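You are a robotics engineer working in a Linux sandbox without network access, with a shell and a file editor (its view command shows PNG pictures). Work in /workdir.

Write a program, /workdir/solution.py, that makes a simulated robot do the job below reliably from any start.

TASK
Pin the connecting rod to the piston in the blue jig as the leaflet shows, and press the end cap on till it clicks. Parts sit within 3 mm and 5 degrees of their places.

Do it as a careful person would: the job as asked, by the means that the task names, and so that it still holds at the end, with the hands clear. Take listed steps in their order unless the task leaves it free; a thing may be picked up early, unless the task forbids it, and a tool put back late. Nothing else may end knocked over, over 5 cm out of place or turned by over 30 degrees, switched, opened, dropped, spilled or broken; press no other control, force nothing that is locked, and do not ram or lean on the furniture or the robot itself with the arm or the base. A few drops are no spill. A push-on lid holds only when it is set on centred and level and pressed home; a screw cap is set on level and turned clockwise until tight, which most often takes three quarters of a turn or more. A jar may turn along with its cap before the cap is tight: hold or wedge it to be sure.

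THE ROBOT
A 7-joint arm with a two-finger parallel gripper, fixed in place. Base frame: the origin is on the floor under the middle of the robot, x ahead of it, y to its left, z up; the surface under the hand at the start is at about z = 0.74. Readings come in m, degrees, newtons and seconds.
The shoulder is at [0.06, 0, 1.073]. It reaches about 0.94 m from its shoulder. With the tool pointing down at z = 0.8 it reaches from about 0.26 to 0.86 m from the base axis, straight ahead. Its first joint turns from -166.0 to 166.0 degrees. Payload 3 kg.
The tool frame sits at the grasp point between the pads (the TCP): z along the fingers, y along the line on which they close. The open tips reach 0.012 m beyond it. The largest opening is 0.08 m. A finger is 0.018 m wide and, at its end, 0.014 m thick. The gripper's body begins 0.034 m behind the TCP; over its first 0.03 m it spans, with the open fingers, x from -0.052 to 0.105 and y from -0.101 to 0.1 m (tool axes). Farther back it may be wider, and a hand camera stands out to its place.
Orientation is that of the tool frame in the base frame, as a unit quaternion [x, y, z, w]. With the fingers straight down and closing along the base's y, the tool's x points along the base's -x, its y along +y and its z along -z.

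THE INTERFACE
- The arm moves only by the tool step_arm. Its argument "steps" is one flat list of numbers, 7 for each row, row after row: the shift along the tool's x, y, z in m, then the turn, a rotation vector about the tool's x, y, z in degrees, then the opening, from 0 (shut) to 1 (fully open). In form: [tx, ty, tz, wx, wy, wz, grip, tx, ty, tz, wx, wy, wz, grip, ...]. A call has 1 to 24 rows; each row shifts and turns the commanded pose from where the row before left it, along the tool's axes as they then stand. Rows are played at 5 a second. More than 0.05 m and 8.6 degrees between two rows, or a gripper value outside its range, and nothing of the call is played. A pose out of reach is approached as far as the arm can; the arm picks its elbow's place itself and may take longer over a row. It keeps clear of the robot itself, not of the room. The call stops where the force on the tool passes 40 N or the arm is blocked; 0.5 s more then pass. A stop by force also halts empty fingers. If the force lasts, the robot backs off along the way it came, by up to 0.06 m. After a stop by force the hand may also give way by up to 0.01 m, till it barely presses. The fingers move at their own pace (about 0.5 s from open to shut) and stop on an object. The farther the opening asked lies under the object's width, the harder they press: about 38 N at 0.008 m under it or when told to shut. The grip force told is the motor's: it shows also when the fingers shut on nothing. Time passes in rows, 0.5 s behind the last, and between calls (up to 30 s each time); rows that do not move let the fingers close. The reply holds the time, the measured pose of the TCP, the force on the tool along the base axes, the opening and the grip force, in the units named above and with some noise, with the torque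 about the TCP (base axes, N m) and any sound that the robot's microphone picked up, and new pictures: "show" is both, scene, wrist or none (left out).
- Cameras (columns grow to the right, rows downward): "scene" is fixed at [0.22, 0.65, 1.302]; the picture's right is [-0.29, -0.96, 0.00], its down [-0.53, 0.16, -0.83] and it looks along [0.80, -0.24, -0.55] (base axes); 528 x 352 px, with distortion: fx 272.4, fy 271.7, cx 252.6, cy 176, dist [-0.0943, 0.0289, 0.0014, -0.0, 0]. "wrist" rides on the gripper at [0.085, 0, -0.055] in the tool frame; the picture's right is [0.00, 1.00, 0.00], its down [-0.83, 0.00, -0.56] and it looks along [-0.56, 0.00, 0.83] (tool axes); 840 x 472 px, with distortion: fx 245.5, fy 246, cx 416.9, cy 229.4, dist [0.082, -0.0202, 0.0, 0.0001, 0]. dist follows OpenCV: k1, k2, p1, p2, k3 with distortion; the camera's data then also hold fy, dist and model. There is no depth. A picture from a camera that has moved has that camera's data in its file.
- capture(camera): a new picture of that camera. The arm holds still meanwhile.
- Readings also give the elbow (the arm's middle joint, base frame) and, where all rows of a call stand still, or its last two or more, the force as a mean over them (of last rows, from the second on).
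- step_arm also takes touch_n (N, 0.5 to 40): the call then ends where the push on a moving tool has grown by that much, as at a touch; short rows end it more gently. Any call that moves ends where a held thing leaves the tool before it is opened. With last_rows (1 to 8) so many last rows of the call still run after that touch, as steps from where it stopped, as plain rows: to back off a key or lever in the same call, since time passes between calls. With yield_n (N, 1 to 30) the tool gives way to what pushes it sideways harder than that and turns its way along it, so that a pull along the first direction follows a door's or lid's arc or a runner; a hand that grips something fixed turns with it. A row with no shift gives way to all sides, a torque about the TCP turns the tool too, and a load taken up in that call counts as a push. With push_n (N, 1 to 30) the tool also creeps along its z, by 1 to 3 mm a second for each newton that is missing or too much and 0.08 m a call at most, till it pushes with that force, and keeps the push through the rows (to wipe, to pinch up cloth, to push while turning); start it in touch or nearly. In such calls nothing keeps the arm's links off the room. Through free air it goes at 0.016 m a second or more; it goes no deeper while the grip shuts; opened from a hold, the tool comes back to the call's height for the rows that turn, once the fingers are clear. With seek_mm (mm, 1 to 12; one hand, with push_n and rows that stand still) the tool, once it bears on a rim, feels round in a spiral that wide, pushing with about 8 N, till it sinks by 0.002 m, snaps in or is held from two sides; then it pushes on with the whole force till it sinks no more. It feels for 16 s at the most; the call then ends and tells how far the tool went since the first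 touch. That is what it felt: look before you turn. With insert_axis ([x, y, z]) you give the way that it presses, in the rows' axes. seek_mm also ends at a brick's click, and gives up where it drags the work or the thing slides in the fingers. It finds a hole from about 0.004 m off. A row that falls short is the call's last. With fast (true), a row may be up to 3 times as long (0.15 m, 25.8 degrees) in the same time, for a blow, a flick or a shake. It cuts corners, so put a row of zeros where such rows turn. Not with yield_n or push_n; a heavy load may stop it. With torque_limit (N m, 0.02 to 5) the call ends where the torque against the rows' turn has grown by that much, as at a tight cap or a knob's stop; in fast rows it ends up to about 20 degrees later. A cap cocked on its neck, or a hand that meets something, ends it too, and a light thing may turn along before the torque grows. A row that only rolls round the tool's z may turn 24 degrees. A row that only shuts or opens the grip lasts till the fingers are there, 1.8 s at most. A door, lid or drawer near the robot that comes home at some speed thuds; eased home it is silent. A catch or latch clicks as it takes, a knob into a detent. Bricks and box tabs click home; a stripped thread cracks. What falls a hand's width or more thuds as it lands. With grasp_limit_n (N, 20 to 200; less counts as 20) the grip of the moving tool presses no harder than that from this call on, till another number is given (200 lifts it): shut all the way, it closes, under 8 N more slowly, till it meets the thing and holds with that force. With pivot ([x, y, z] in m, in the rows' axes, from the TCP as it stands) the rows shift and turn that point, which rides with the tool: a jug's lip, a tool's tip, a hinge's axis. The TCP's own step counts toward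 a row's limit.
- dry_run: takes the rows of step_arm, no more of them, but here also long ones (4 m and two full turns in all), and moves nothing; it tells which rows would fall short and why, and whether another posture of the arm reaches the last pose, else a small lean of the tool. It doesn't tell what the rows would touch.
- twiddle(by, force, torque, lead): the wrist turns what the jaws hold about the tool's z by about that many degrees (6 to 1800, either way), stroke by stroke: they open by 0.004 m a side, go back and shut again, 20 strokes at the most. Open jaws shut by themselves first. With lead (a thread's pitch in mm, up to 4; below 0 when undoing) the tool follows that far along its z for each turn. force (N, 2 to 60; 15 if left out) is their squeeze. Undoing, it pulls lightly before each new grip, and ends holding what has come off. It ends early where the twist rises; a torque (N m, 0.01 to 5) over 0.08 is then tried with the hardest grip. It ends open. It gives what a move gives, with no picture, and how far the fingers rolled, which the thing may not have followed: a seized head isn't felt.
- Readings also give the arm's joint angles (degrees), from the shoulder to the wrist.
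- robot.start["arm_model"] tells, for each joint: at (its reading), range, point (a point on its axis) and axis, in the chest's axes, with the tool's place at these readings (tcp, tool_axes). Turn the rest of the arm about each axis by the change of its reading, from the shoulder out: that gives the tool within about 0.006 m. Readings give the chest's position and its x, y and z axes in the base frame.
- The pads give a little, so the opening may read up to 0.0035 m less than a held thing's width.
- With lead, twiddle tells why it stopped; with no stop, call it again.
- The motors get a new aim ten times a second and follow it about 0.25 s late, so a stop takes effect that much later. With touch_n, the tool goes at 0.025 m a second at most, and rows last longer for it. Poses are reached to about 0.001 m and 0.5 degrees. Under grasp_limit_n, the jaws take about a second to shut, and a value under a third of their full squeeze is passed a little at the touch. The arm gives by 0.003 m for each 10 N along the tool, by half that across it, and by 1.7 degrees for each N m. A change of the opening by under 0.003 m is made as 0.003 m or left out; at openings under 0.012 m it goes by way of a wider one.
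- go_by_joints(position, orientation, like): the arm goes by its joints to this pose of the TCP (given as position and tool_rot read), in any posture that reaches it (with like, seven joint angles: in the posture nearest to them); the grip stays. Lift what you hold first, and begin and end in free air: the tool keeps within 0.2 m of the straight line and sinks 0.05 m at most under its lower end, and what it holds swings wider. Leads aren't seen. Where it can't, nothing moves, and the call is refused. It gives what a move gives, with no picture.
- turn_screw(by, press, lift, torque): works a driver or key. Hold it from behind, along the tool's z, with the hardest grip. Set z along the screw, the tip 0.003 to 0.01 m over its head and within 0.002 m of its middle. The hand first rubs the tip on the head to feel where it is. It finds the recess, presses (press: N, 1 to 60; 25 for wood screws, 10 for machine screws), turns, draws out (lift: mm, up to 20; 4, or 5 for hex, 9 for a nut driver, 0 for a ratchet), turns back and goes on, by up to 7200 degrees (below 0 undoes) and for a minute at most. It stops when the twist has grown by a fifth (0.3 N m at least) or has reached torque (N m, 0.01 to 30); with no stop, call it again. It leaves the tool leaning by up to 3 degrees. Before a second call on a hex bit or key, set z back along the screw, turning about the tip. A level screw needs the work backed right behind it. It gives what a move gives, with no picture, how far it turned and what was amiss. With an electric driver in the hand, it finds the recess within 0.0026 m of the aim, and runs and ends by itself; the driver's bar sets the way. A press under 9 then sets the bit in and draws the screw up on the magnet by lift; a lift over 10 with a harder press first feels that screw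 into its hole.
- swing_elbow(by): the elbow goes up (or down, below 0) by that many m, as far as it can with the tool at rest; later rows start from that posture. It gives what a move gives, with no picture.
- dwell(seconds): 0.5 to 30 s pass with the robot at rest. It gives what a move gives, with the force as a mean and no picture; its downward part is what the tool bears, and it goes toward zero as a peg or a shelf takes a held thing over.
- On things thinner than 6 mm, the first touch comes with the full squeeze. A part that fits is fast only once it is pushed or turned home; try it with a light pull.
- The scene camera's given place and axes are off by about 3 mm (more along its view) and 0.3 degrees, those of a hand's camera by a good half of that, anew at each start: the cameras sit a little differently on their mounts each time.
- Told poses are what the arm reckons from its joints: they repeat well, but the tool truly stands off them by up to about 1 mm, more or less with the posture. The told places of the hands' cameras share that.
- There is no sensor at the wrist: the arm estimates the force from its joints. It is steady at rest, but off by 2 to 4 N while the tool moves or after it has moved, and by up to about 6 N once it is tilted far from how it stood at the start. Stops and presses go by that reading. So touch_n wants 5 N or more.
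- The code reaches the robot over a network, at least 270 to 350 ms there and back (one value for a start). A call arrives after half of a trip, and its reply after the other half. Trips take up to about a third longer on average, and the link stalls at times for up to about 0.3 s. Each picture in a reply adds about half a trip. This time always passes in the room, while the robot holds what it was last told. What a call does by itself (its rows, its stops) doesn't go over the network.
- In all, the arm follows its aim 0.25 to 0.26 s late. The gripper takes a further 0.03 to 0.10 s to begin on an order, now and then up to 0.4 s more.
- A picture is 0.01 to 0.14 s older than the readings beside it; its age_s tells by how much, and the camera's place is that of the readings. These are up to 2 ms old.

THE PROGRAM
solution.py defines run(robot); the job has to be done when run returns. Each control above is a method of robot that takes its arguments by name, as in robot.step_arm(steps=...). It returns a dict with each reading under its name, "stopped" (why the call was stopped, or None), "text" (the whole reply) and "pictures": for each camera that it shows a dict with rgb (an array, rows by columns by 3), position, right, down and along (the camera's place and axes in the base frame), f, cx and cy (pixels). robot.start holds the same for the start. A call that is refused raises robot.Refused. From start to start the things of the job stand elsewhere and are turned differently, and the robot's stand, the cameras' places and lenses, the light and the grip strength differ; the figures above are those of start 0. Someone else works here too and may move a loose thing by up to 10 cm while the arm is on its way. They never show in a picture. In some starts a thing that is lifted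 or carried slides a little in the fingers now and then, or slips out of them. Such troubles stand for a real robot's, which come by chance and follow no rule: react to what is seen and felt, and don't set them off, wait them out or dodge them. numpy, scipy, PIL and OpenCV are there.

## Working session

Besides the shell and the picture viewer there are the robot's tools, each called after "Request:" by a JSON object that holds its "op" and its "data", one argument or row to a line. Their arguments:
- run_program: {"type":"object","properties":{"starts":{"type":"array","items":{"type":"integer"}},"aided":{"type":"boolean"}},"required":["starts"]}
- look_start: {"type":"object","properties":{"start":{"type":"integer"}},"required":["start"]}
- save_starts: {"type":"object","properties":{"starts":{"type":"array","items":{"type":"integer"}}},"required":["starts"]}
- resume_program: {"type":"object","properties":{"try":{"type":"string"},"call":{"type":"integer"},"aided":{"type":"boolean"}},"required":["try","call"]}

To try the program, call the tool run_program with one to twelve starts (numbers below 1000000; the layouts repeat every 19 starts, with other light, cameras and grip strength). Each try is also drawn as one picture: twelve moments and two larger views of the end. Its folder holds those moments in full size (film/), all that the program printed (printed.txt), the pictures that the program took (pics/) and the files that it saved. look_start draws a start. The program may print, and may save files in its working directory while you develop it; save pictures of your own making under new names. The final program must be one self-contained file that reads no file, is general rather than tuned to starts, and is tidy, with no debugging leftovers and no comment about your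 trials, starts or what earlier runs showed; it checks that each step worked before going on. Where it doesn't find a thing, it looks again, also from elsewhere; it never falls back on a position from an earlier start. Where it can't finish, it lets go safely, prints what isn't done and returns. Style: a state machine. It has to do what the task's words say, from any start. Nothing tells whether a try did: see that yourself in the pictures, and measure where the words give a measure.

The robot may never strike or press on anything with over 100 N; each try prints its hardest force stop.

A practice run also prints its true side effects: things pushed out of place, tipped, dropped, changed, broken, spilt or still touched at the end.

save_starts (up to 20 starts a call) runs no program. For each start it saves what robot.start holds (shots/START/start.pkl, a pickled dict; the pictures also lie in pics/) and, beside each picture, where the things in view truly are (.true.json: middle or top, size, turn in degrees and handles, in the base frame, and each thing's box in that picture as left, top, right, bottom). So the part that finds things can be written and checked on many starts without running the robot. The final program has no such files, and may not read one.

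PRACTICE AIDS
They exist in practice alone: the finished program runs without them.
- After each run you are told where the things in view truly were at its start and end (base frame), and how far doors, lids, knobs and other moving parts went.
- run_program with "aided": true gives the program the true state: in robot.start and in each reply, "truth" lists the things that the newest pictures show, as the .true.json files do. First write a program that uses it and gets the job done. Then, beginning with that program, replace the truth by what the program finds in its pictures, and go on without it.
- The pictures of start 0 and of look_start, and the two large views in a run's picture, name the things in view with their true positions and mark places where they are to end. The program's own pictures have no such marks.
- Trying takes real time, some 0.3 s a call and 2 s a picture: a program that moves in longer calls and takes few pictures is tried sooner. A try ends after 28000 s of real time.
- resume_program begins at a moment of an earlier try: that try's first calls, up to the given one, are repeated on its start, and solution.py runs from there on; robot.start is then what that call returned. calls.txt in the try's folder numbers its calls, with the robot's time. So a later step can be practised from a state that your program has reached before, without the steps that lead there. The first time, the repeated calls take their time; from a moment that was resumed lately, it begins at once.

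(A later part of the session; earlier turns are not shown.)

Request:
{"op": "run_program", "data": {
  "starts": [60,61,62,63,64,67],
  "aided": true
}}

```text
start 60: the program ran to its end; ended at 1724 s after 640 calls; force stops 0; side effects: none; picture: runs/031_start60/film.png
truly, at the start (base frame, m): piston middle [0.781, 0.231, 0.765], turned 43.0 degrees; connecting rod middle [0.735, -0.081, 0.748], turned 35.0 degrees; piston pin middle [0.507, 0.232, 0.758], turned -16.0 degrees; end cap middle [0.52, -0.054, 0.745], turned -79.0 degrees
truly, at the end (base frame, m): piston middle [0.635, 0.185, 0.78], turned -90.0 degrees; connecting rod middle [0.635, 0.132, 0.779], turned -90.0 degrees; piston pin middle [0.635, 0.18, 0.779], turned -126.0 degrees; end cap middle [0.613, 0.138, 0.776], turned -67.0 degrees; leaflet middle [0.947, 0.119, 0.873], turned -94.0 degrees
survey lay_piston lay_rod slide_rod insert_pin recover set_aside recover set_aside insert_pin recover set_aside recover set_aside insert_pin recover set_aside insert_pin set_cap recover survey recover recover recover recover recover recover recover recover recover recover recover recover recover recover recover recover recover recover recover recover recover
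peak MB 374 cpu 3389
urpose
lift: SLIP
DROPPED pin 7 of 15 at [ 85.75  93.54 101.52]
insert_pin: dropped on purpose
set_aside: SLIP
insert_pin: SLIP
DROPPED cap 9 of 12 at [26.27 10.11 87.77]
set_cap: dropped on purpose
choose_grip: there is no room to grip the cap
choose_grip: there is no room to grip the cap
choose_grip: there is no room to grip the cap
choose_grip: there is no room to grip the cap
choose_grip: there is no room to grip the cap
choose_grip: there is no room to grip the cap
choose_grip: there is no room to grip the cap
choose_grip: there is no room to grip the cap
choose_grip: there is no room to grip the cap
choose_grip: there is no room to grip the cap
choose_grip: there is no room to grip the cap
choose_grip: there is no room to grip the cap
choose_grip: there is no room to grip the cap
choose_grip: there is no room to grip the cap
choose_grip: there is no room to grip the cap
choose_grip: there is no room to grip the cap
choose_grip: there is no room to grip the cap
choose_grip: there is no room to grip the cap
choose_grip: there is no room to grip the cap
choose_grip: there is no room to grip the cap
choose_grip: there is no room to grip the cap
Not done: the end cap pressed home.

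start 61: the program ran to its end; ended at 775 s after 390 calls; force stops 0; side effects: none; picture: runs/031_start61/film.png
truly, at the start (base frame, m): piston middle [0.432, 0.192, 0.765], turned 61.0 degrees; connecting rod middle [0.436, 0.113, 0.748], turned -8.0 degrees; piston pin middle [0.681, 0.102, 0.758], turned -16.0 degrees; end cap middle [0.674, -0.165, 0.745], turned -61.0 degrees
truly, at the end (base frame, m): piston middle [0.585, 0.085, 0.78], turned -90.0 degrees; connecting rod middle [0.585, 0.032, 0.779], turned -90.0 degrees; end cap middle [0.585, 0.079, 0.803], turned -172.0 degrees; leaflet middle [0.921, 0.023, 0.873], turned -93.0 degrees
survey lay_piston lay_rod slide_rod insert_pin recover insert_pin recover lay_rod slide_rod set_aside insert_pin set_cap recover set_cap recover set_aside set_aside set_cap press_cap
peak MB 374 cpu 144
DROPPED pin 3 of 9 at [ 65.31 -76.47 102.05]
insert_pin: dropped on purpose
DROPPED pin 7 of 10 at [ 49.36 -15.82 109.03]
insert_pin: dropped on purpose
DROPPED cap 17 of 21 at [46.1  48.49 91.11]
set_cap: dropped on purpose
DROPPED cap 13 of 20 at [47.03 58.42 80.47]
set_cap: dropped on purpose
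Done: the rod is pinned to the piston and the end cap is home.

start 62: the program ran to its end; ended at 957 s after 389 calls; force stops 0; side effects: none; picture: runs/031_start62/film.png
truly, at the start (base frame, m): piston middle [0.738, 0.239, 0.765], turned -18.0 degrees; connecting rod middle [0.429, 0.115, 0.748], turned 142.0 degrees; piston pin middle [0.476, -0.001, 0.758], turned -50.0 degrees; end cap middle [0.415, -0.08, 0.745], turned 172.0 degrees
truly, at the end (base frame, m): piston middle [0.586, 0.185, 0.78], turned -90.0 degrees; connecting rod middle [0.585, 0.132, 0.779], turned -90.0 degrees; end cap middle [0.585, 0.18, 0.803], turned -159.0 degrees; leaflet middle [0.884, 0.222, 0.873], turned -87.0 degrees
survey lay_piston lay_rod slide_rod insert_pin recover set_aside insert_pin recover survey survey recover survey set_aside insert_pin set_cap recover survey
peak MB 374 cpu 374
DROPPED pin 4 of 10 at [-33.26  48.48  92.69]
insert_pin: dropped on purpose
DROPPED pin 8 of 10 at [ 47.71  -0.86 109.67]
insert_pin: dropped on purpose
choose_grip: there is no room to grip the pin
DROPPED cap 13 of 14 at [47.18 -0.61 91.37]
set_cap: dropped on purpose
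Not done: the pin dropped through both, the end cap pressed home.

start 63: the program ran to its end; ended at 1479 s after 669 calls; force stops 0; side effects: none; picture: runs/031_start63/film.png
truly, at the start (base frame, m): piston middle [0.709, 0.147, 0.765], turned 4.0 degrees; connecting rod middle [0.388, -0.091, 0.748], turned -172.0 degrees; piston pin middle [0.679, 0.074, 0.758], turned -14.0 degrees
truly, at the end (base frame, m): piston middle [0.585, 0.135, 0.78], turned -90.0 degrees; connecting rod middle [0.585, 0.082, 0.779], turned -90.0 degrees; piston pin middle [0.585, 0.13, 0.779], turned 81.0 degrees; end cap middle [0.55, 0.022, 0.761], turned -125.0 degrees; leaflet middle [0.899, 0.124, 0.873], turned -98.0 degrees
survey recover lay_piston lay_rod recover recover lay_rod recover lay_rod slide_rod insert_pin recover set_aside recover set_aside insert_pin recover set_aside set_aside insert_pin set_cap recover set_cap recover survey recover recover recover recover recover recover recover recover recover recover recover recover recover recover recover recover recover recover recover
peak MB 366 cpu 496
05 -56.64 103.78]
insert_pin: dropped on purpose
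set_aside: SLIP
DROPPED pin 10 of 11 at [ 47.48  -0.49 110.46]
insert_pin: dropped on purpose
DROPPED cap 7 of 16 at [-13.39 -73.45  82.35]
set_cap: dropped on purpose
DROPPED cap 9 of 22 at [-54.21  25.02  77.44]
set_cap: dropped on purpose
choose_grip: there is no room to grip the cap
choose_grip: there is no room to grip the cap
choose_grip: there is no room to grip the cap
choose_grip: there is no room to grip the cap
choose_grip: there is no room to grip the cap
choose_grip: there is no room to grip the cap
choose_grip: there is no room to grip the cap
choose_grip: there is no room to grip the cap
choose_grip: there is no room to grip the cap
choose_grip: there is no room to grip the cap
choose_grip: there is no room to grip the cap
choose_grip: there is no room to grip the cap
choose_grip: there is no room to grip the cap
choose_grip: there is no room to grip the cap
choose_grip: there is no room to grip the cap
choose_grip: there is no room to grip the cap
choose_grip: there is no room to grip the cap
choose_grip: there is no room to grip the cap
choose_grip: there is no room to grip the cap
Not done: the end cap pressed home.

start 64: the program ran to its end; ended at 893 s after 372 calls; force stops 0; side effects: none; picture: runs/031_start64/film.png
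truly, at the start (base frame, m): piston middle [0.797, 0.158, 0.765], turned -96.0 degrees; connecting rod middle [0.71, -0.133, 0.748], turned -46.0 degrees; piston pin middle [0.747, 0.015, 0.758], turned 22.0 degrees; end cap middle [0.454, 0.156, 0.745], turned 171.0 degrees
truly, at the end (base frame, m): piston middle [0.636, 0.235, 0.78], turned -90.0 degrees; connecting rod middle [0.635, 0.182, 0.779], turned -90.0 degrees; piston pin middle [0.851, 0.28, 0.747], turned 29.0 degrees; leaflet middle [0.962, 0.207, 0.873], turned -89.0 degrees
survey recover lay_piston lay_rod recover lay_rod slide_rod insert_pin recover recover insert_pin recover survey survey survey nudge nudge
peak MB 374 cpu 362
lift: SLIP
lay_rod: SLIP
DROPPED pin 5 of 11 at [-37.83 -45.11  94.05]
insert_pin: dropped on purpose
lift: SLIP
DROPPED pin 6 of 10 at [ 14.75 -25.64 106.74]
insert_pin: dropped on purpose
Not done: the pin dropped through both, the end cap pressed home.

start 67: the program ran to its end; ended at 802 s after 390 calls; force stops 0; side effects: none; picture: runs/031_start67/film.png
truly, at the start (base frame, m): piston middle [0.022, 0.792, 0.767], turned 75.0 degrees; connecting rod middle [0.114, 0.75, 0.748], turned 51.0 degrees; piston pin middle [0.269, 0.695, 0.758], turned -98.0 degrees; end cap middle [0.407, 0.447, 0.745], turned -44.0 degrees
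truly, at the end (base frame, m): piston middle [0.215, 0.636, 0.78], turned 0.0 degrees; connecting rod middle [0.268, 0.635, 0.779], turned 0.0 degrees; end cap middle [0.22, 0.636, 0.802], turned -38.0 degrees; leaflet middle [0.162, 0.968, 0.873], turned 0.0 degrees
survey set_aside set_aside lay_piston lay_rod slide_rod insert_pin recover insert_pin recover survey set_aside insert_pin set_cap recover set_cap recover set_cap press_cap
peak MB 374 cpu 164
DROPPED pin 9 of 11 at [ 47.67  -0.47 109.95]
insert_pin: dropped on purpose
DROPPED pin 1 of 2 at [ 47.86  -0.43 109.99]
insert_pin: dropped on purpose
DROPPED cap 5 of 12 at [-37.42  85.01  72.9 ]
set_cap: dropped on purpose
DROPPED cap 6 of 11 at [48.39 69.85 90.61]
set_cap: dropped on purpose
Done: the rod is pinned to the piston and the end cap is home.
```

```bash
cd /workdir && ls && wc -l src/*.py && cat build.sh && cat src/50_job.py
```

```text
__pycache__
build.sh
dev
pics
runs
shots
solution.py
src
start0
  196 src/10_geometry.py
   72 src/20_models.py
  225 src/30_vision.py
  336 src/35_find.py
  302 src/40_motion.py
  235 src/45_plan.py
  474 src/50_job.py
 1840 total
#!/bin/bash
# build.sh -> final ; build.sh dev [extra] -> with hooks
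cd /workdir
cat src/[1-5]*.py > solution.py
if [ "$1" = dev ]; then
  { echo; echo "EXTRA = r'''"; [ -n "$2" ] && cat dev/extra_$2.py; echo "'''"; cat dev/debug.py; } >> solution.py
fi
python -m py_compile solution.py
# ---------------------------------------------------------------- the job

BENCH_HEIGHT = 0.74
PARTS = ('piston', 'rod', 'pin', 'cap')
STEPS = {'piston': 'the piston laid in the jig', 'rod': 'the rod slid into the piston',
         'pin': 'the pin dropped through both', 'cap': 'the end cap pressed home'}
FIXTURES = {'nest': shift_mm(228.3), 'socket': shift_mm(-197.7, 35.2)}
PATIENCE = 24
EMPTY = 5 * MM


class Job:
    """Each state is a method that does one step, checks it and returns the next state."""

    def __init__(self, robot):
        self.robot = robot
        self.arm = Arm(robot)
        self.bench = Bench(BENCH_HEIGHT)
        self.places = self.bench.places
        self.hand = Hand(self.arm, self.bench)
        self.planner = Planner(self.arm, self.bench)
        self.done = 0
        self.overview, self.leads = [], {}
        self.handled, self.misses = set(), []
        self.move, self.shove, self.origin, self.first_hold = None, None, None, None
        self.visits = collections.Counter()

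    @property
    def part(self):
        return PARTS[self.done]

    @property
    def mouth(self):
        return self.places['piston'] @ shift_mm(z=FLAT_MM)

    def run(self):
        state = self.find_jig
        while state:
            state = self.step(state)

    def step(self, state):
        self.visits[state, self.done] += 1
        if self.visits[state, self.done] > PATIENCE:
            return self.finish
        try:
            return state()
        except (Trouble, self.robot.Refused, ValueError, LookupError) as trouble:
            print(f'{state.__name__}: {trouble}')
            return self.recover

    def rounds(self, state):
        """How often a state has run before during the present step."""
        return max(0, self.visits[state, self.done] - 1)

    # ---- getting to know the bench

    def face(self, jig):
        outward = heading(jig[:3, 3])
        self.bench.facing = pose(jig[:3, 3]) @ turn(Z, outward + wrap(2 * (heading(jig[:3, 1]) - outward)) / 2)

    def lookout(self, eye, yaw=0.0, lean=0.0):
        return camera_pose(apply(self.bench.facing, eye), heading(self.bench.facing[:3, 0]) + yaw, lean)

    def find_jig(self):
        pictures, rounds = self.robot.start['pictures'], self.rounds(self.find_jig)
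        views = [View(pictures['scene']), View(pictures['wrist'], self.robot.start['grip_width'])]
        if rounds:
            bearing = self.arm.bearing(views[1].eye) + 30 * (rounds // 2) * (-1) ** rounds
            self.bench.facing = turn(Z, wrap(bearing)) @ pose((0.6, 0, self.bench.height))
            views = list(filter(None, [self.hand.look_from(self.lookout((x, 0, 0.36)) for x in (-0.2, -0.15))]))
        for rough in jig_candidates(views, self.bench.height) if views else ():
            self.face(rough)
            view = self.hand.look_from(self.lookout((x, 0, 0.24)) for x in (-0.12, -0.18, -0.06))
            jig, quality = fit_jig([view], rough) if view else (None, 0)
            if quality > 0.4:
                self.places['jig'] = jig
                self.face(jig)
                return self.survey
        return self.find_jig

    def survey(self):
        self.hand.untwist()
        wide, low = [(0, 0), (0.1, 0.04), (-0.08, 0.06)][self.rounds(self.survey) % 3]
        near = [[self.lookout((-0.2, side * (0.2 + wide), 0.28 - low), 0, lean) for lean in (-15, -8, 0)]
                for side in (-1, 0, 1)]
        far = [[self.lookout((x, side * (0.22 + wide), 0.26 - low)) for x in np.arange(0.02, -0.2, -0.03)]
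               for side in (1, 0, -1)]
        self.overview = list(filter(None, map(self.hand.look_from, near + far)))
        if 'leaflet' not in self.places and self.overview:
            leaflet, merit = find_leaflet(self.overview, self.bench.facing)
            if merit > 0.5:
                self.places['leaflet'] = leaflet
        close = [[self.lookout(np.subtract(eye, (back, 0, 0)), yaw, lean * (1 - back / 0.1))
                  for back in (0, 0.02, 0.04, 0.06, 0.08)]
                 for eye, yaw, lean in (((0, 0.09, 0.17), -85, 0), ((-0.14, 0, 0.15), 0, 22),
                                        ((-0.03, 0, 0.19), 0, -25), ((0, -0.09, 0.17), 90, 0))]
        self.overview += filter(None, map(self.hand.look_from, close))
        if len(self.overview) < 4:
            raise Trouble('the bench cannot be looked over')
        return self.find_parts if 'nest' in self.places else self.calibrate_camera

    def calibrate_camera(self):
        jig, mount, quality = calibrate(self.overview, self.places['jig'])
        if quality < 0.4:
            raise Trouble('the views of the jig do not agree')
        self.places['jig'], self.bench.height, self.arm.mount = jig, jig[2, 3], mount
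        for name, offset in FIXTURES.items():
            self.places[name] = fit(self.overview, SHAPES[name], jig @ offset, RESTING, (8, 5, 3, 2))[0]
        return self.find_parts

    def find_parts(self):
        loose = [name for name in ('piston', 'rod', 'cap', 'pin') if name in PARTS[self.done:]]
        for name in loose:
            self.places.pop(name, None)
        for name in loose:
            fallen = name == self.part and (name in self.handled or self.rounds(self.find_parts) > 1)
            self.leads[name] = leads(self.overview, name, self.bench, fallen)
            self.follow_lead(name)
        return self.locate

    def follow_lead(self, name):
        self.places.pop(name, None)
        if self.leads[name]:
            self.places[name] = self.leads[name].pop(0).place

    # ---- taking a part

    def middle(self, name):
        return apply(self.places[name], SHAPES[name].middle)

    def credible(self, sightings):
        """The sightings that are good enough, but for those at which the fingers have twice shut on nothing."""
        least = 0.55 if self.rounds(self.survey) < 2 else 0.4
        return [item for item in sightings
                if item.merit > least and sum(gap(item.place, miss) < 5 * MM for miss in self.misses) < 2]

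    def locate(self):
        name = self.part
        if name not in self.places:
            return self.survey
        expected, views = self.places[name], self.hand.look_round(self.middle(name))
        found = self.credible(recognise_again(views, name, expected, self.bench))
        if views and not found:
            nearby = leads(views, name, self.bench)[:1]
            found = self.credible(nearby)
            self.leads[name] += [lead for lead in nearby if gap(lead.place, expected) > 0.01]
        if not found:
            self.follow_lead(name)
            return self.locate
        place = max(found, key=lambda item: item.score).place
        if name == 'piston' and place[:3, 2] @ expected[:3, 2] < 0:
            place = place @ turn(X, 180)
        self.places[name], self.leads[name] = place, []
        if np.linalg.norm(self.middle(name) - apply(expected, SHAPES[name].middle)) > 0.025:
            return self.locate
        return self.find_circlip if name == 'piston' else self.choose_grip

    def wrong_side_up(self):
        """Whether the circlip is on the piston's z side, as far as a look into the bore can tell."""
        place, evidence = self.places['piston'], 0.0
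        sides = [(sign, place @ turn(X, 90 - 90 * sign)) for sign in (1, -1) if sign * place[2, 2] > -0.2]
        looks = ((sign, side, view) for sign, side in sides for view in self.hand.look_into(side @ shift_mm(z=FLAT_MM)))
        for sign, side, view in itertools.islice(looks, 4):
            evidence += sign * circlip_sign(view, fit([view], PISTON, side, freedom(1, 1))[0])
            if abs(evidence) > 0.4:
                break
        return evidence > 0

    def find_circlip(self):
        if self.wrong_side_up():
            self.places['piston'] = self.places['piston'] @ turn(X, 180)
        return self.choose_grip

    def choose_grip(self):
        """A rod on its edge is tipped over first; a part that offers no grip is pushed to where it may offer one."""
        name, place = self.part, self.places[self.part]
        on_edge = name == 'rod' and abs(place[2, 2]) < 0.5 and place[2, 3] < self.bench.height + 23 * MM
        if on_edge and self.rounds(self.nudge) < 3:
            lines = unit(level(np.outer((1, -1), place[:3, 2])) + 0.45 * Z)
            self.shove = self.planner.shove(name, place[:3, 3] + 18 * MM * Z, lines)
            if self.shove:
                return self.nudge
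        self.move = self.planner.plan(name, self.overview)
        if self.move:
            return self.pick
        self.shove = self.planner.shove(name, self.middle(name), np.c_[circle(1, 12), np.zeros(12)])
        if self.shove is None:
            raise Trouble(f'there is no room to grip the {name}')
        return self.nudge

    def nudge(self):
        self.handled.add(self.part)
        self.arm.grip(0)
        self.hand.travel(raised(self.shove.tool, 45))
        if not self.arm.descend(self.shove.tool):
            raise Trouble(f'the fingers met something beside the {self.part}')
        self.arm.feel(self.shove.shift, 10)
        self.places[self.part] = moved(self.places[self.part], 0.9 * self.shove.shift)
        self.arm.follow([moved(self.arm.aim, -0.1 * self.shove.shift), raised(self.arm.aim, 45)], 0.01)
        self.arm.grip(FULL_OPENING)
        return self.check_last

    def pick(self):
        name, grip, expected = self.part, self.move.grip, self.places[self.part]
        shape, others = SHAPES[name], self.bench.others(name)
        self.hand.travel(raised(grip.tool, 45))
        self.arm.grip(self.move.opening)
        above = self.arm.look()
        place, _, _, merit = sight([above], name, expected, freedom((2, 2, 0.3), 1), self.bench)
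        if merit < 0.35 or gap(place, expected) > 5 * MM:
            return self.locate
        self.handled.add(name)
        if not self.arm.descend(moved(grip.tool, (place - expected)[:3, 3])):
            raise Trouble(f'the fingers met something on the way to the {name}')
        beside = self.arm.look()
        self.origin = fit([above, beside], shape, place, freedom(1, 1), others=others)[0]
        self.arm.grip(0)
        if self.arm.width < EMPTY:
            self.misses.append(expected)
        if abs(self.arm.width - grip.width + 1.5 * MM) > 3.5 * MM:
            raise Trouble(f'the fingers did not close on the {name}')
        hold = inverse(beside.tool) @ self.origin
        hold[1, 3] += (apply(inverse(grip.tool) @ expected, shape.middle) - apply(hold, shape.middle))[1]
        self.hand.load, self.hand.hold, self.first_hold = name, hold, hold
        del self.places[name]
        return self.lift

    def lift(self):
        name = self.part
        off_seat = (inverse(self.places['jig'] @ SEATS['rod']) @ self.origin)[:3, 3] / MM
        if name == 'rod' and abs(off_seat[1]) < 10 and -ROD_STROKE_MM < off_seat[0] < 10:
            out = -(ROD_STROKE_MM + off_seat[0]) * MM * self.places['jig'][:3, 0]
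            self.origin = moved(self.origin, out)
            self.arm.follow([moved(self.arm.aim, out)], 4 * MM)
        self.arm.follow([raised(self.arm.aim, 35)], 0.01)
        self.measure_load()
        if not self.move.into_jig:
            return self.set_aside
        return {'piston': self.lay_piston, 'rod': self.lay_rod, 'pin': self.insert_pin, 'cap': self.set_cap}[name]

    # ---- handling what the hand holds

    @property
    def load(self):
        return self.arm.tool @ self.hand.hold

    def holding_at(self, place):
        return place @ inverse(self.hand.hold)

    def check_grip(self):
        if self.arm.width < EMPTY:
            raise Trouble(f'the {self.hand.load} has slipped out')

    def measure_load(self):
        """Finds how the part sits in the fingers; returns the picture and how well it shows that."""
        self.check_grip()
        view = self.arm.look()
        hold, quality = measure_held(view, self.hand.load, [self.first_hold, self.hand.hold])
        if quality > 0.35 and (self.hand.load in ('piston', 'rod') or self.move.into_jig):
            self.hand.hold = hold
        return view, quality

    def well_held(self, tool):
        """Whether the load is still near where it was gripped, and the hand can take the pose that it calls for."""
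        return (gap(self.hand.hold, self.first_hold) < 0.012 and turn_gap(self.hand.hold, self.first_hold) < 28
                and self.bench.hand_room(tool, self.arm.width, slack=1) > -2 * MM and self.arm.can_reach(tool, 1))

    def bring(self, base, goal, height_mm, within_mm):
        """Brings the load over a goal that lies on another thing, measuring both in the same picture.

        Each correction comes down from above, since joint friction would swallow a small side step.
        """
        relative, name = inverse(self.places[base]) @ goal, self.hand.load
        self.hand.travel(self.holding_at(raised(goal, height_mm + 12)))
        for attempt in range(8):
            view, quality = self.measure_load()
            load = view.tool @ self.hand.hold
            goal = fit([view], SHAPES[base], self.places[base], freedom((1, 1, 0.3), 0.2), (3, 2, 1.5),
                       self.bench.others(base) + [(SHAPES[name], load)])[0] @ relative
            if quality < 0.35 or not self.well_held(self.holding_at(goal)):
                raise Trouble(f'the {name} sits too badly in the fingers')
            wanted, slack = raised(goal, height_mm), 1 + 0.25 * max(0, attempt - 2)
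            if (np.linalg.norm((wanted - load)[:2, 3]) < slack * within_mm * MM and gap(wanted, load) < 2 * MM
                    and turn_gap(wanted, load) < slack * 0.7):
                return goal
            miss = inverse(view.tool) @ self.holding_at(wanted)
            aim = self.arm.aim @ twist((1 if attempt < 2 else 0.7) * np.r_[miss[:3, 3], rotation_vector(miss)])
            if not self.arm.play(self.arm.path([raised(aim, 6), aim], 4 * MM), touch_n=12):
                raise Trouble(f'the {name} met something or slipped out')
        raise Trouble(f'the {name} cannot be lined up')

    def feed(self, goal, direction, beyond_mm, touch_n):
        """Moves the load along a line to its goal, past passing friction; returns the mm that it fell short."""
        def left_mm():
            return direction @ (goal - self.load)[:3, 3] / MM

        lefts = [left_mm()]
        while len(lefts) < 3 or lefts[-1] < lefts[-3] - 1:
            touched = self.arm.feel((lefts[-1] + beyond_mm) * MM * direction, touch_n, 2 * MM)
            self.check_grip()
            lefts.append(left_mm())
            if not touched or lefts[-1] < 1.2:
                break
        return lefts[-1]

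    def let_go(self):
        self.places[self.hand.load], self.hand.load = self.load, None
        self.arm.grip(self.arm.width + 9 * MM)
        self.arm.follow([raised(self.arm.aim, 45)], 0.01)
        self.arm.grip(FULL_OPENING)

    def set_aside(self):
        self.hand.travel(self.holding_at(raised(self.move.goal, 25)))
        self.measure_load()
        self.hand.travel(self.holding_at(raised(self.move.goal, 20)))
        self.feed(self.move.goal, -Z, 4, 6)
        self.let_go()
        return self.check_last

    # ---- the steps of the leaflet

    def lay_piston(self):
        seat = self.bring('jig', self.move.goal, 20, 0.5)
        self.feed(seat, -Z, 2, 7)
        self.let_go()
        return self.check_piston

    def lay_rod(self):
        start = self.bring('jig', self.move.goal @ shift_mm(-ROD_STROKE_MM), 7, 0.5)
        if self.feed(start, -Z, 1, 6) > 3:
            raise Trouble('the rod does not come down between the rails')
        return self.slide_rod

    def slide_rod(self):
        """The rod is let settle on the slide and taken anew 4 mm over the rails, so that the tips pass the dowels."""
        rod = self.load
        self.arm.grip(max(self.arm.width + 4 * MM, 0.03))
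        self.arm.feel(-16 * MM * Z, 8, 1.5 * MM)
        self.arm.follow([raised(self.arm.aim, 4)])
        self.arm.grip(0)
        self.hand.hold = inverse(self.arm.tool) @ rod
        self.check_grip()
        self.feed(self.move.goal, self.move.goal[:3, 0], 2, 12)
        self.let_go()
        return self.check_rod

    def insert_pin(self):
        goal = self.bring('piston', self.move.goal, ENTERED_MM['pin'] + 2.5, 0.4)
        short = self.feed(goal, -Z, 3, 9)
        if short > ENTERED_MM['pin'] - 3:
            self.arm.seek_hole(8, 4)
            short = (self.load - goal)[2, 3] / MM
        if short > 2.5:
            raise Trouble('the pin does not go in')
        self.let_go()
        return self.check_pin

    def set_cap(self):
        goal = self.bring('piston', self.move.goal, ENTERED_MM['cap'] + 2.5, 0.5)
        self.arm.sounds.clear()
        self.feed(goal, -Z, 0.7, 6)
        self.let_go()
        return self.check_cap

    def press(self, top_mm, end_mm, force_n):
        """Presses down over the bore with the shut fingertips; heights count from the piston's flat."""
        start = apply(self.mouth, (0, 0, (top_mm + 12 + 8) * MM))
        tools = [tool_pose(start, heading(self.mouth[:3, 0]) + yaw) for yaw in (0, 180, 90, -90)]
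        self.arm.grip(0)
        self.hand.travel(min(tools, key=lambda tool: not self.arm.can_reach(tool)))
        self.arm.feel((end_mm - top_mm - 8) * MM * Z, force_n, 1 * MM)
        self.arm.follow([raised(self.arm.aim, 40)], 0.01)
        self.arm.grip(FULL_OPENING)

    def push_pin(self):
        self.press((inverse(self.mouth) @ self.places['pin'])[2, 3] / MM + 17.75, -1, 12)
        return self.check_pin

    def press_cap(self):
        self.press(10, -8, min(36, 25 + 6 * self.rounds(self.press_cap)))
        return self.check_cap

    # ---- checking the steps; a failed check falls back on the one before

    def view_work(self):
        """Close pictures of the cradle, and whether they show the piston in it; if so, it is measured anew."""
        seat = self.planner.seat('piston')
        views = self.hand.look_round(apply(seat, (0, 0, 0.012)))
        if not views:
            raise Trouble('the jig cannot be looked at')
        piston, quality = fit(views, PISTON, seat, freedom(2, 3), others=self.bench.others('piston', 'pin', 'cap'))
        seen = quality > 0.35 and colour_shares(views, 'piston', piston, STEEL)[0] > 0.35
        if seen:
            self.places['piston'] = piston
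        return views, seen

    def check_last(self):
        return (self.check_piston, self.check_rod, self.check_rod, self.check_pin)[self.done]

    def check_piston(self):
        _, seen = self.view_work()
        seat = self.planner.seat('piston')
        seated = seen and gap(seat, self.places['piston']) < 1.8 * MM and turn_gap(seat, self.places['piston']) < 2.5
        self.done = int(seated and (self.done > 0 or not self.wrong_side_up()))
        return self.locate

    def check_rod(self):
        views, _ = self.view_work()
        starts = [self.planner.seat('rod') @ shift_mm(-back) for back in range(0, ROD_STROKE_MM, 4)]
        rod = max((sight(views, 'rod', start, freedom((3, 3, 1), (1, 1, 2)), self.bench) for start in starts),
                  key=lambda item: item.score)
        eye_mm = apply(inverse(self.places['piston']) @ rod.place, (88 * MM, 0, 0)) / MM
        if rod.merit > 0.45:
            self.places['rod'] = rod.place
        self.done = 2 if rod.merit > 0.45 and abs(eye_mm[0]) < 2 and abs(eye_mm[1]) < 2.5 else 1
        return self.locate if self.done == 2 else self.check_piston

    def check_pin(self):
        views, _ = self.view_work()
        height_mm, merit = pin_end(views, self.places['piston'])
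        if merit < 0.85:
            self.done = 2
            return self.check_rod
        self.places['pin'] = self.places['piston'] @ shift_mm(z=height_mm - 17.75)
        if height_mm > FLAT_MM + 1:
            return self.push_pin
        self.done = 3
        return self.locate

    def check_cap(self):
        views, _ = self.view_work()
        cap, quality = best_fit(views, CAP, [raised(self.mouth, mm) for mm in (0, 2, 4)], usual=freedom(2, 5))
        off = (inverse(self.mouth) @ cap)[:3, 3] / MM
        if quality < 0.4 or colour_shares(views, 'cap', cap, BRASS)[0] < 0.5 or np.linalg.norm(off[:2]) > 2.5:
            return self.check_pin
        self.places['cap'] = cap
        clicked = any(word in sound for sound in self.arm.sounds for word in ('snap', 'click'))
        if off[2] > (1.5 if clicked else 0.8) or not (clicked or self.visits[self.press_cap, self.done] > 2):
            return self.press_cap
        self.done = 4
        return self.finish

    # ---- when something has gone wrong, and at the end

    def recover(self):
        """Backs off. A part still in the hand is set down for a new grip; a lost one is sought under the hand."""
        if self.hand.load and self.arm.width < EMPTY:
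            rest = resting(SHAPES[self.hand.load], pose(rotation=self.load[:3, :3]))
            self.places[self.hand.load], self.hand.load = moved(rest, self.bench.below(self.load[:3, 3])), None
        if not self.hand.load:
            self.arm.grip(max(self.arm.width + 9 * MM, self.arm.opening))
        self.arm.follow([raised(self.arm.aim, 35)], 0.01)
        if self.hand.load:
            goal = self.planner.parking(self.hand.load, self.load, self.overview)
            self.move = self.move._replace(goal=self.origin if goal is None else goal)
            return self.set_aside
        self.arm.grip(FULL_OPENING)
        return self.check_last if 'nest' in self.places else self.find_jig

    def finish(self):
        """Lets go of anything still held, takes the hand clear and says what is left."""
        try:
            if self.hand.load:
                self.arm.feel((self.bench.height - self.arm.tool[2, 3]) * Z, 7, 5 * MM)
                self.let_go()
            self.arm.follow([raised(self.arm.aim, 60)], 0.02)
        except (Trouble, self.robot.Refused) as trouble:
            print(f'finish: {trouble}')
        left = ', '.join(STEPS[name] for name in PARTS[self.done:])
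        print(f'Not done: {left}.' if left else 'Done: the rod is pinned to the piston and the end cap is home.')


def run(robot):
    Job(robot).run()
```

```bash
cd /workdir && cat src/45_plan.py
```

```text
# ---------------------------------------------------------------- choosing grips

SEATS = {'piston': shift_mm(47.7, 0, 40.1), 'rod': shift_mm(-40, 0, 39.8)}
ROD_STROKE_MM = 39
FLAT_MM = 21.1
ENTERED_MM = {'pin': 17.0, 'cap': 2.0}

Grip = collections.namedtuple('Grip', 'tool width cost')
Move = collections.namedtuple('Move', 'grip opening goal into_jig')
Shove = collections.namedtuple('Shove', 'tool shift cost')


def holds(name, place):
    """Where the pads may take a part: point and closing line, width, reach of the tips below it, and a cost."""
    x, y, z = place[:3, :3].T
    fan = [turn(Z, yaw)[:3, 0] for yaw in range(0, 180, 15)]
    if name == 'piston':
        roll = np.degrees(np.arcsin(abs(y[2])))
        for reach, cost in ((9, 0), (7, 4), (5, 10)):
            if roll < 8:
                yield (5, 0, 0), y, 54, reach, cost
            elif abs(x[2]) < 0.8:
                yield (5 if roll < 35 else 21, 0, 0), level(np.cross(x, Z)), 54, reach, cost
            if abs(z[2]) < 0.15:
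                yield (3, 0, 0), z, 2 * FLAT_MM, reach, cost + 10
        if abs(x[2]) < 0.3:
            up = unit(place[2, :3] * (0, 1, 1))
            yield 5 * X + (min(27, FLAT_MM / max(abs(up[2]), 0.1)) - 2) * up, x, 52, 9, 15
    elif name == 'rod' and abs(z[2]) > 0.7:
        for along in (35, 29, 41):
            yield (along, 0, 0), level(y), 20 - 0.1 * along, -0.5, 4 * abs(along - 35)
        for yaw in range(-45, 46, 15):
            yield (0, 0, 0), level(turn(Z, yaw)[:3, :3] @ y), 39.6, 1.3, 100 + abs(yaw) / 2
    elif name == 'rod':
        yield (30, 0, 0), level(z), 10, 8, 0
    elif name == 'pin' and abs(z[2]) > 0.9:
        for line in fan:
            yield (0, 0, 17.75 * np.sign(z[2])), line, 14, 13, 0
    elif name == 'pin':
        for along, reach in itertools.product((-14, -11, -6, 0, 6, 11, 14), (5.5, 3)):
            yield (0, 0, along), level(np.cross(z, Z)), 14, reach, abs(along) + 5 * (5.5 - reach)
        yield (0, 0, 0), level(z), 35.5, 5.5, 30
    elif abs(z[2]) > 0.95:
        for line in fan:
            yield (0, 0, 2.1), line, 19, 3.2 if z[2] > 0 else 2.2, 0
    else:
        for reach in (3.5, 5.5, 7.5):
            yield (0, 0, 2.1), level(np.cross(z, Z)), 19, reach, 0
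        yield (0, 0, 0.6), level(z), np.ptp(apply(place, CAP.vertices) @ level(z)) / MM, 3.5, 60


def grips(name, place):
    """Tool poses that take a part where it is."""
    for point_mm, line, width_mm, reach_mm, cost in holds(name, place):
        point = apply(place, np.array(point_mm) * MM)
        asides_mm = (0, -2.5, 2.5, -5, 5) if name in ('pin', 'cap') else (0,)
        for across, lean, aside in itertools.product((line, -line), range(-52, 37, 4), asides_mm):
            tool = tool_pose(point, heading(across) - 90, lean)
            tool = pose(point, (swing(tool[:3, 1], across) @ tool)[:3, :3])
            tool = tool @ shift_mm(aside, 0, -3 if name != 'pin' else 0)
            lowest = apply(tool, np.array([(-9, 0, 12), (9, 0, 12)]) * MM)[:, 2].min()
            tool = moved(tool, (point[2] - reach_mm * MM - lowest) * Z)
            on_pad = apply(inverse(tool), point) / MM
            margin_mm = min(9 - abs(on_pad[0]), 12 - on_pad[2], 3) if name in ('pin', 'cap') else 3
            if margin_mm > 1:
                yield Grip(tool, width_mm * MM, cost + abs(lean) + 3 * abs(aside) + 15 * (3 - margin_mm))


def aimed(attitude, hold, position, yaw):
    """A part's pose with this attitude, turned about the upright so that the hand that holds it has this yaw."""
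    return pose(position) @ turn(Z, yaw - tool_yaw(attitude @ inverse(hold))) @ attitude


def stood_up(place, axis, line, tilts):
    """The attitudes, with costs, after a turn about a level line that leaves an axis of a part so far off upright."""
    first = turn(line, np.degrees(np.arctan2(np.cross(axis, Z) @ line, axis[2])))
    upright = swing(first[:3, :3] @ axis, Z) @ first @ pose(rotation=place[:3, :3])
    return [(turn(line, signed) @ upright, 4 * (tilt - tilts[0])) for tilt in tilts for signed in {tilt, -tilt}]


def way_stations(name, place, line):
    """Attitudes to set a part down in when no grip serves for the jig, the most useful group first."""
    x, _, z = place[:3, :3].T
    if name == 'piston':
        groups = [[(PISTON_LYING @ turn(Y, pitch), 4 * abs(pitch)) for pitch in (0, 5, -5)],
                  stood_up(place, x, line, (0, 5)) if abs(x[2]) < 0.9 else []]
    elif name == 'rod':
        groups = [[(turn(X, roll + flip), abs(roll)) for roll in (0, 20, -20) for flip in (0, 180)], []]
    elif name == 'pin':
        groups = [stood_up(place, z, line, (0, 4, 8)) + stood_up(place, -z, line, (0, 4, 8)), []]
    else:
        groups = [stood_up(place, z, line, (0, 10, 20, 30)),
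                  stood_up(place, z, line, (90, 94, 98, 102, 106)) if z[2] < -0.4 else []]
    return groups + [[(pose(rotation=place[:3, :3]), 0)]]


class Planner:
    """Finds a grip that serves both where a part lies and where it is to go."""

    def __init__(self, arm, bench):
        self.arm, self.bench = arm, bench
        self.slack = 0

    def seat(self, name):
        if name in SEATS:
            return self.bench.places['jig'] @ SEATS[name]
        return self.bench.places['piston'] @ shift_mm(z=FLAT_MM - (22.25 if name == 'pin' else 0))

    def jig_goals(self, name, place, grip):
        """Poses in the jig at which the hand is to let the part go, each with a cost."""
        hold, seat = inverse(grip.tool) @ place, self.seat(name)
        if name == 'piston':
            yield seat, 0
        elif name == 'rod':
            if abs(place[2, 2]) > 0.7:
                yield seat @ turn(X, 0 if place[2, 2] > 0 else 180), 0 if hold[0, 0] > 0 else 60
        elif abs(place[2, 2]) > 0.95 and 26 < angle_between(grip.tool[:3, :3] @ CAMERA_IN_TOOL[:3, 3], Z) < 75:
            mouth = apply(self.bench.places['piston'], (0, 0, FLAT_MM * MM))
            height = (17.75 if name == 'pin' else 4.4) - ENTERED_MM[name]
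            for end, (yaw, cost) in itertools.product((1, -1) if name == 'pin' else (1,), ((0, 0), (180, 25))):
                attitude = swing(end * place[:3, 2], Z) @ pose(rotation=place[:3, :3])
                yield aimed(attitude, hold, mouth + height * MM * Z, heading(seat[:3, 0]) + yaw), cost

    def bench_goals(self, name, place, group, spots, grip):
        """Poses on the bench at which the hand can let the part go, each with a cost."""
        hold = inverse(grip.tool) @ place
        for attitude, cost in way_stations(name, place, level(grip.tool[:3, 1]))[group]:
            rest = resting(SHAPES[name], attitude)
            rest = moved(rest, -apply(rest, SHAPES[name].middle) * (1, 1, 0))
            if apply(rest @ inverse(hold), gripper_shape(round(grip.width / MM)).vertices)[:, 2].min() > 0.7 * MM:
                for spot, yaw in itertools.product(spots, (90, 45, 135, 0, -60)):
                    yield aimed(rest, hold, spot, self.arm.bearing(spot) + yaw), cost + abs(yaw - 90) / 3

    def fits(self, tool, opening, skip=(), rise_mm=45):
        """The room that the hand has at a pose and on the way down to it; below zero if it cannot go there."""
        if not all(self.arm.can_reach(raised(tool, height), self.slack) for height in (0, rise_mm)):
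            return -1.0
        least = 0.03
        for height in (0, 0.3 * rise_mm, 0.65 * rise_mm, rise_mm):
            if least > 0:
                least = min(least, self.bench.hand_room(raised(tool, height), opening, skip, self.slack))
        return least

    def takes(self, place, grip, goals):
        """For each goal that suits a grip: the cost, the grip, the goal and the tool's pose there."""
        for goal, cost in goals:
            tool = goal @ inverse(place) @ grip.tool
            if tool_lean(tool) < 66 and abs(tool[2, 1]) < 0.35:
                turning = abs(self.arm.wrist_turn(tool) - self.arm.wrist_turn(grip.tool))
                yield grip.cost + cost + 1.5 * tool_lean(tool) + turning / 20, grip, goal, tool

    def best_move(self, name, place, goals_of, into_jig):
        takes = []
        for grip in grips(name, place):
            if self.bench.headroom(gripper_shape(80), grip.tool) > 0 and self.arm.can_reach(grip.tool, self.slack):
                takes += self.takes(place, grip, goals_of(grip))
        best, least, openings, refusals = None, np.inf, {}, 0
        for cost, grip, goal, tool in sorted(takes, key=lambda take: take[0]):
            if cost > least or refusals > 12:
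                break
            if id(grip) not in openings:
                openings[id(grip)] = self.opening_for(grip)
            opening, pinch = openings[id(grip)]
            cost += pinch + self.arm.strain(grip.tool) + self.arm.strain(tool)
            if cost < least and self.fits(tool, grip.width + 8 * MM, (name,)) > 0.7 * MM:
                if self.arm.rehearse([raised(grip.tool, 45), grip.tool, raised(grip.tool, 80), raised(tool, 50), tool]):
                    best, least = Move(grip, opening, goal, into_jig), cost
                else:
                    refusals += 1
        return best

    def opening_for(self, grip):
        """The opening that leaves most room on both sides of the fingers, and what its tightness costs."""
        best = 0.0, np.inf
        for play_mm, cost in ((22, 0), (14, 8), (8, 25)):
            opening = min(FULL_OPENING, grip.width + play_mm * MM)
            room_mm = self.fits(grip.tool, opening) / MM if cost < best[1] else 0
            if room_mm > 1.2:
                best = min(best, (opening, cost + 15 * max(0.0, 3 - room_mm)), key=lambda item: item[1])
        return best

    def free_spots(self, name, place, views):
        """Empty green places between the robot and the jig, the roomiest first."""
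        found = []
        for x, y in itertools.product((-0.15, -0.19), np.arange(-0.24, 0.25, 0.04)):
            spot = self.bench.below(apply(self.bench.facing, (x, y, 0)))
            patch = grid(pose(spot), 0.06, 0.06, 0.01)
            green = max(view.colour(view.project(patch), GREEN).mean() for view in views)
            apart = self.bench.apart(spot[None], name)[0]
            if green > 0.6 and apart > 0.07 and np.linalg.norm((spot - self.arm.shoulder)[:2]) > 0.36:
                found.append((min(apart, 0.14) - 0.1 * np.linalg.norm(spot - place[:3, 3]), spot))
        return [spot for _, spot in sorted(found, key=lambda item: -item[0])[:2]]

    def plan(self, name, views):
        """The best move into the jig, else to a way station; narrower margins come last. None if there is none."""
        place = self.bench.places[name]
        spots = self.free_spots(name, place, views)
        aims = [functools.partial(self.jig_goals, name, place)]
        aims += [functools.partial(self.bench_goals, name, place, group, spots) for group in range(3)]
        for slack, goals_of in itertools.product((0, 1), aims):
            self.slack = slack
            move = self.best_move(name, place, goals_of, goals_of is aims[0])
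            if move:
                return move
        return None

    def parking(self, name, load, views):
        """A way station for a part as the hand now holds it; None if there is none."""
        grip, spots = Grip(self.arm.tool, self.arm.width, 0), self.free_spots(name, load, views)
        for group in range(3):
            takes = self.takes(load, grip, self.bench_goals(name, load, group, spots, grip))
            for _, _, goal, tool in sorted(takes, key=lambda take: take[0] + self.arm.strain(take[3])):
                if self.fits(tool, grip.width + 8 * MM) > 0.7 * MM:
                    return goal
        return None

    def shove(self, name, point, lines):
        """A push with the shut fingertips at a point of a part, along the line that best leads to open bench."""
        place, shape, fingers = self.bench.places[name], SHAPES[name], gripper_shape(0)
        shoves, open_bench = [], apply(self.bench.facing, (-0.17, 0, 0))
        for line in lines:
            if min(self.bench.room(shape, moved(raised(place, 3), mm * MM * line), (name,), 0) for mm in (15, 45)) < 0:
                continue
            for yaw, lean in itertools.product(range(0, 360, 45), (0, 20, 35)):
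                tool = tool_pose(point, heading(line) + yaw, lean)
                tool = moved(tool, (point[2] - apply(tool, fingers.vertices)[:, 2].min()) * Z)
                while shape.nearest(apply(inverse(place) @ tool, fingers.probes)) < 3 * MM:
                    tool = moved(tool, -MM * line)
                if (self.fits(tool, 0) > MM
                        and all(self.fits(moved(tool, mm * MM * line), 0, (name,)) > MM for mm in (15, 30))):
                    cost = lean + self.arm.strain(tool) + np.linalg.norm(point + 0.03 * line - open_bench) / MM
                    shoves.append(Shove(tool, 0.03 * line, cost + 10 * (yaw % 90 > 0)))
        return min(shoves, key=lambda item: item.cost, default=None)
```

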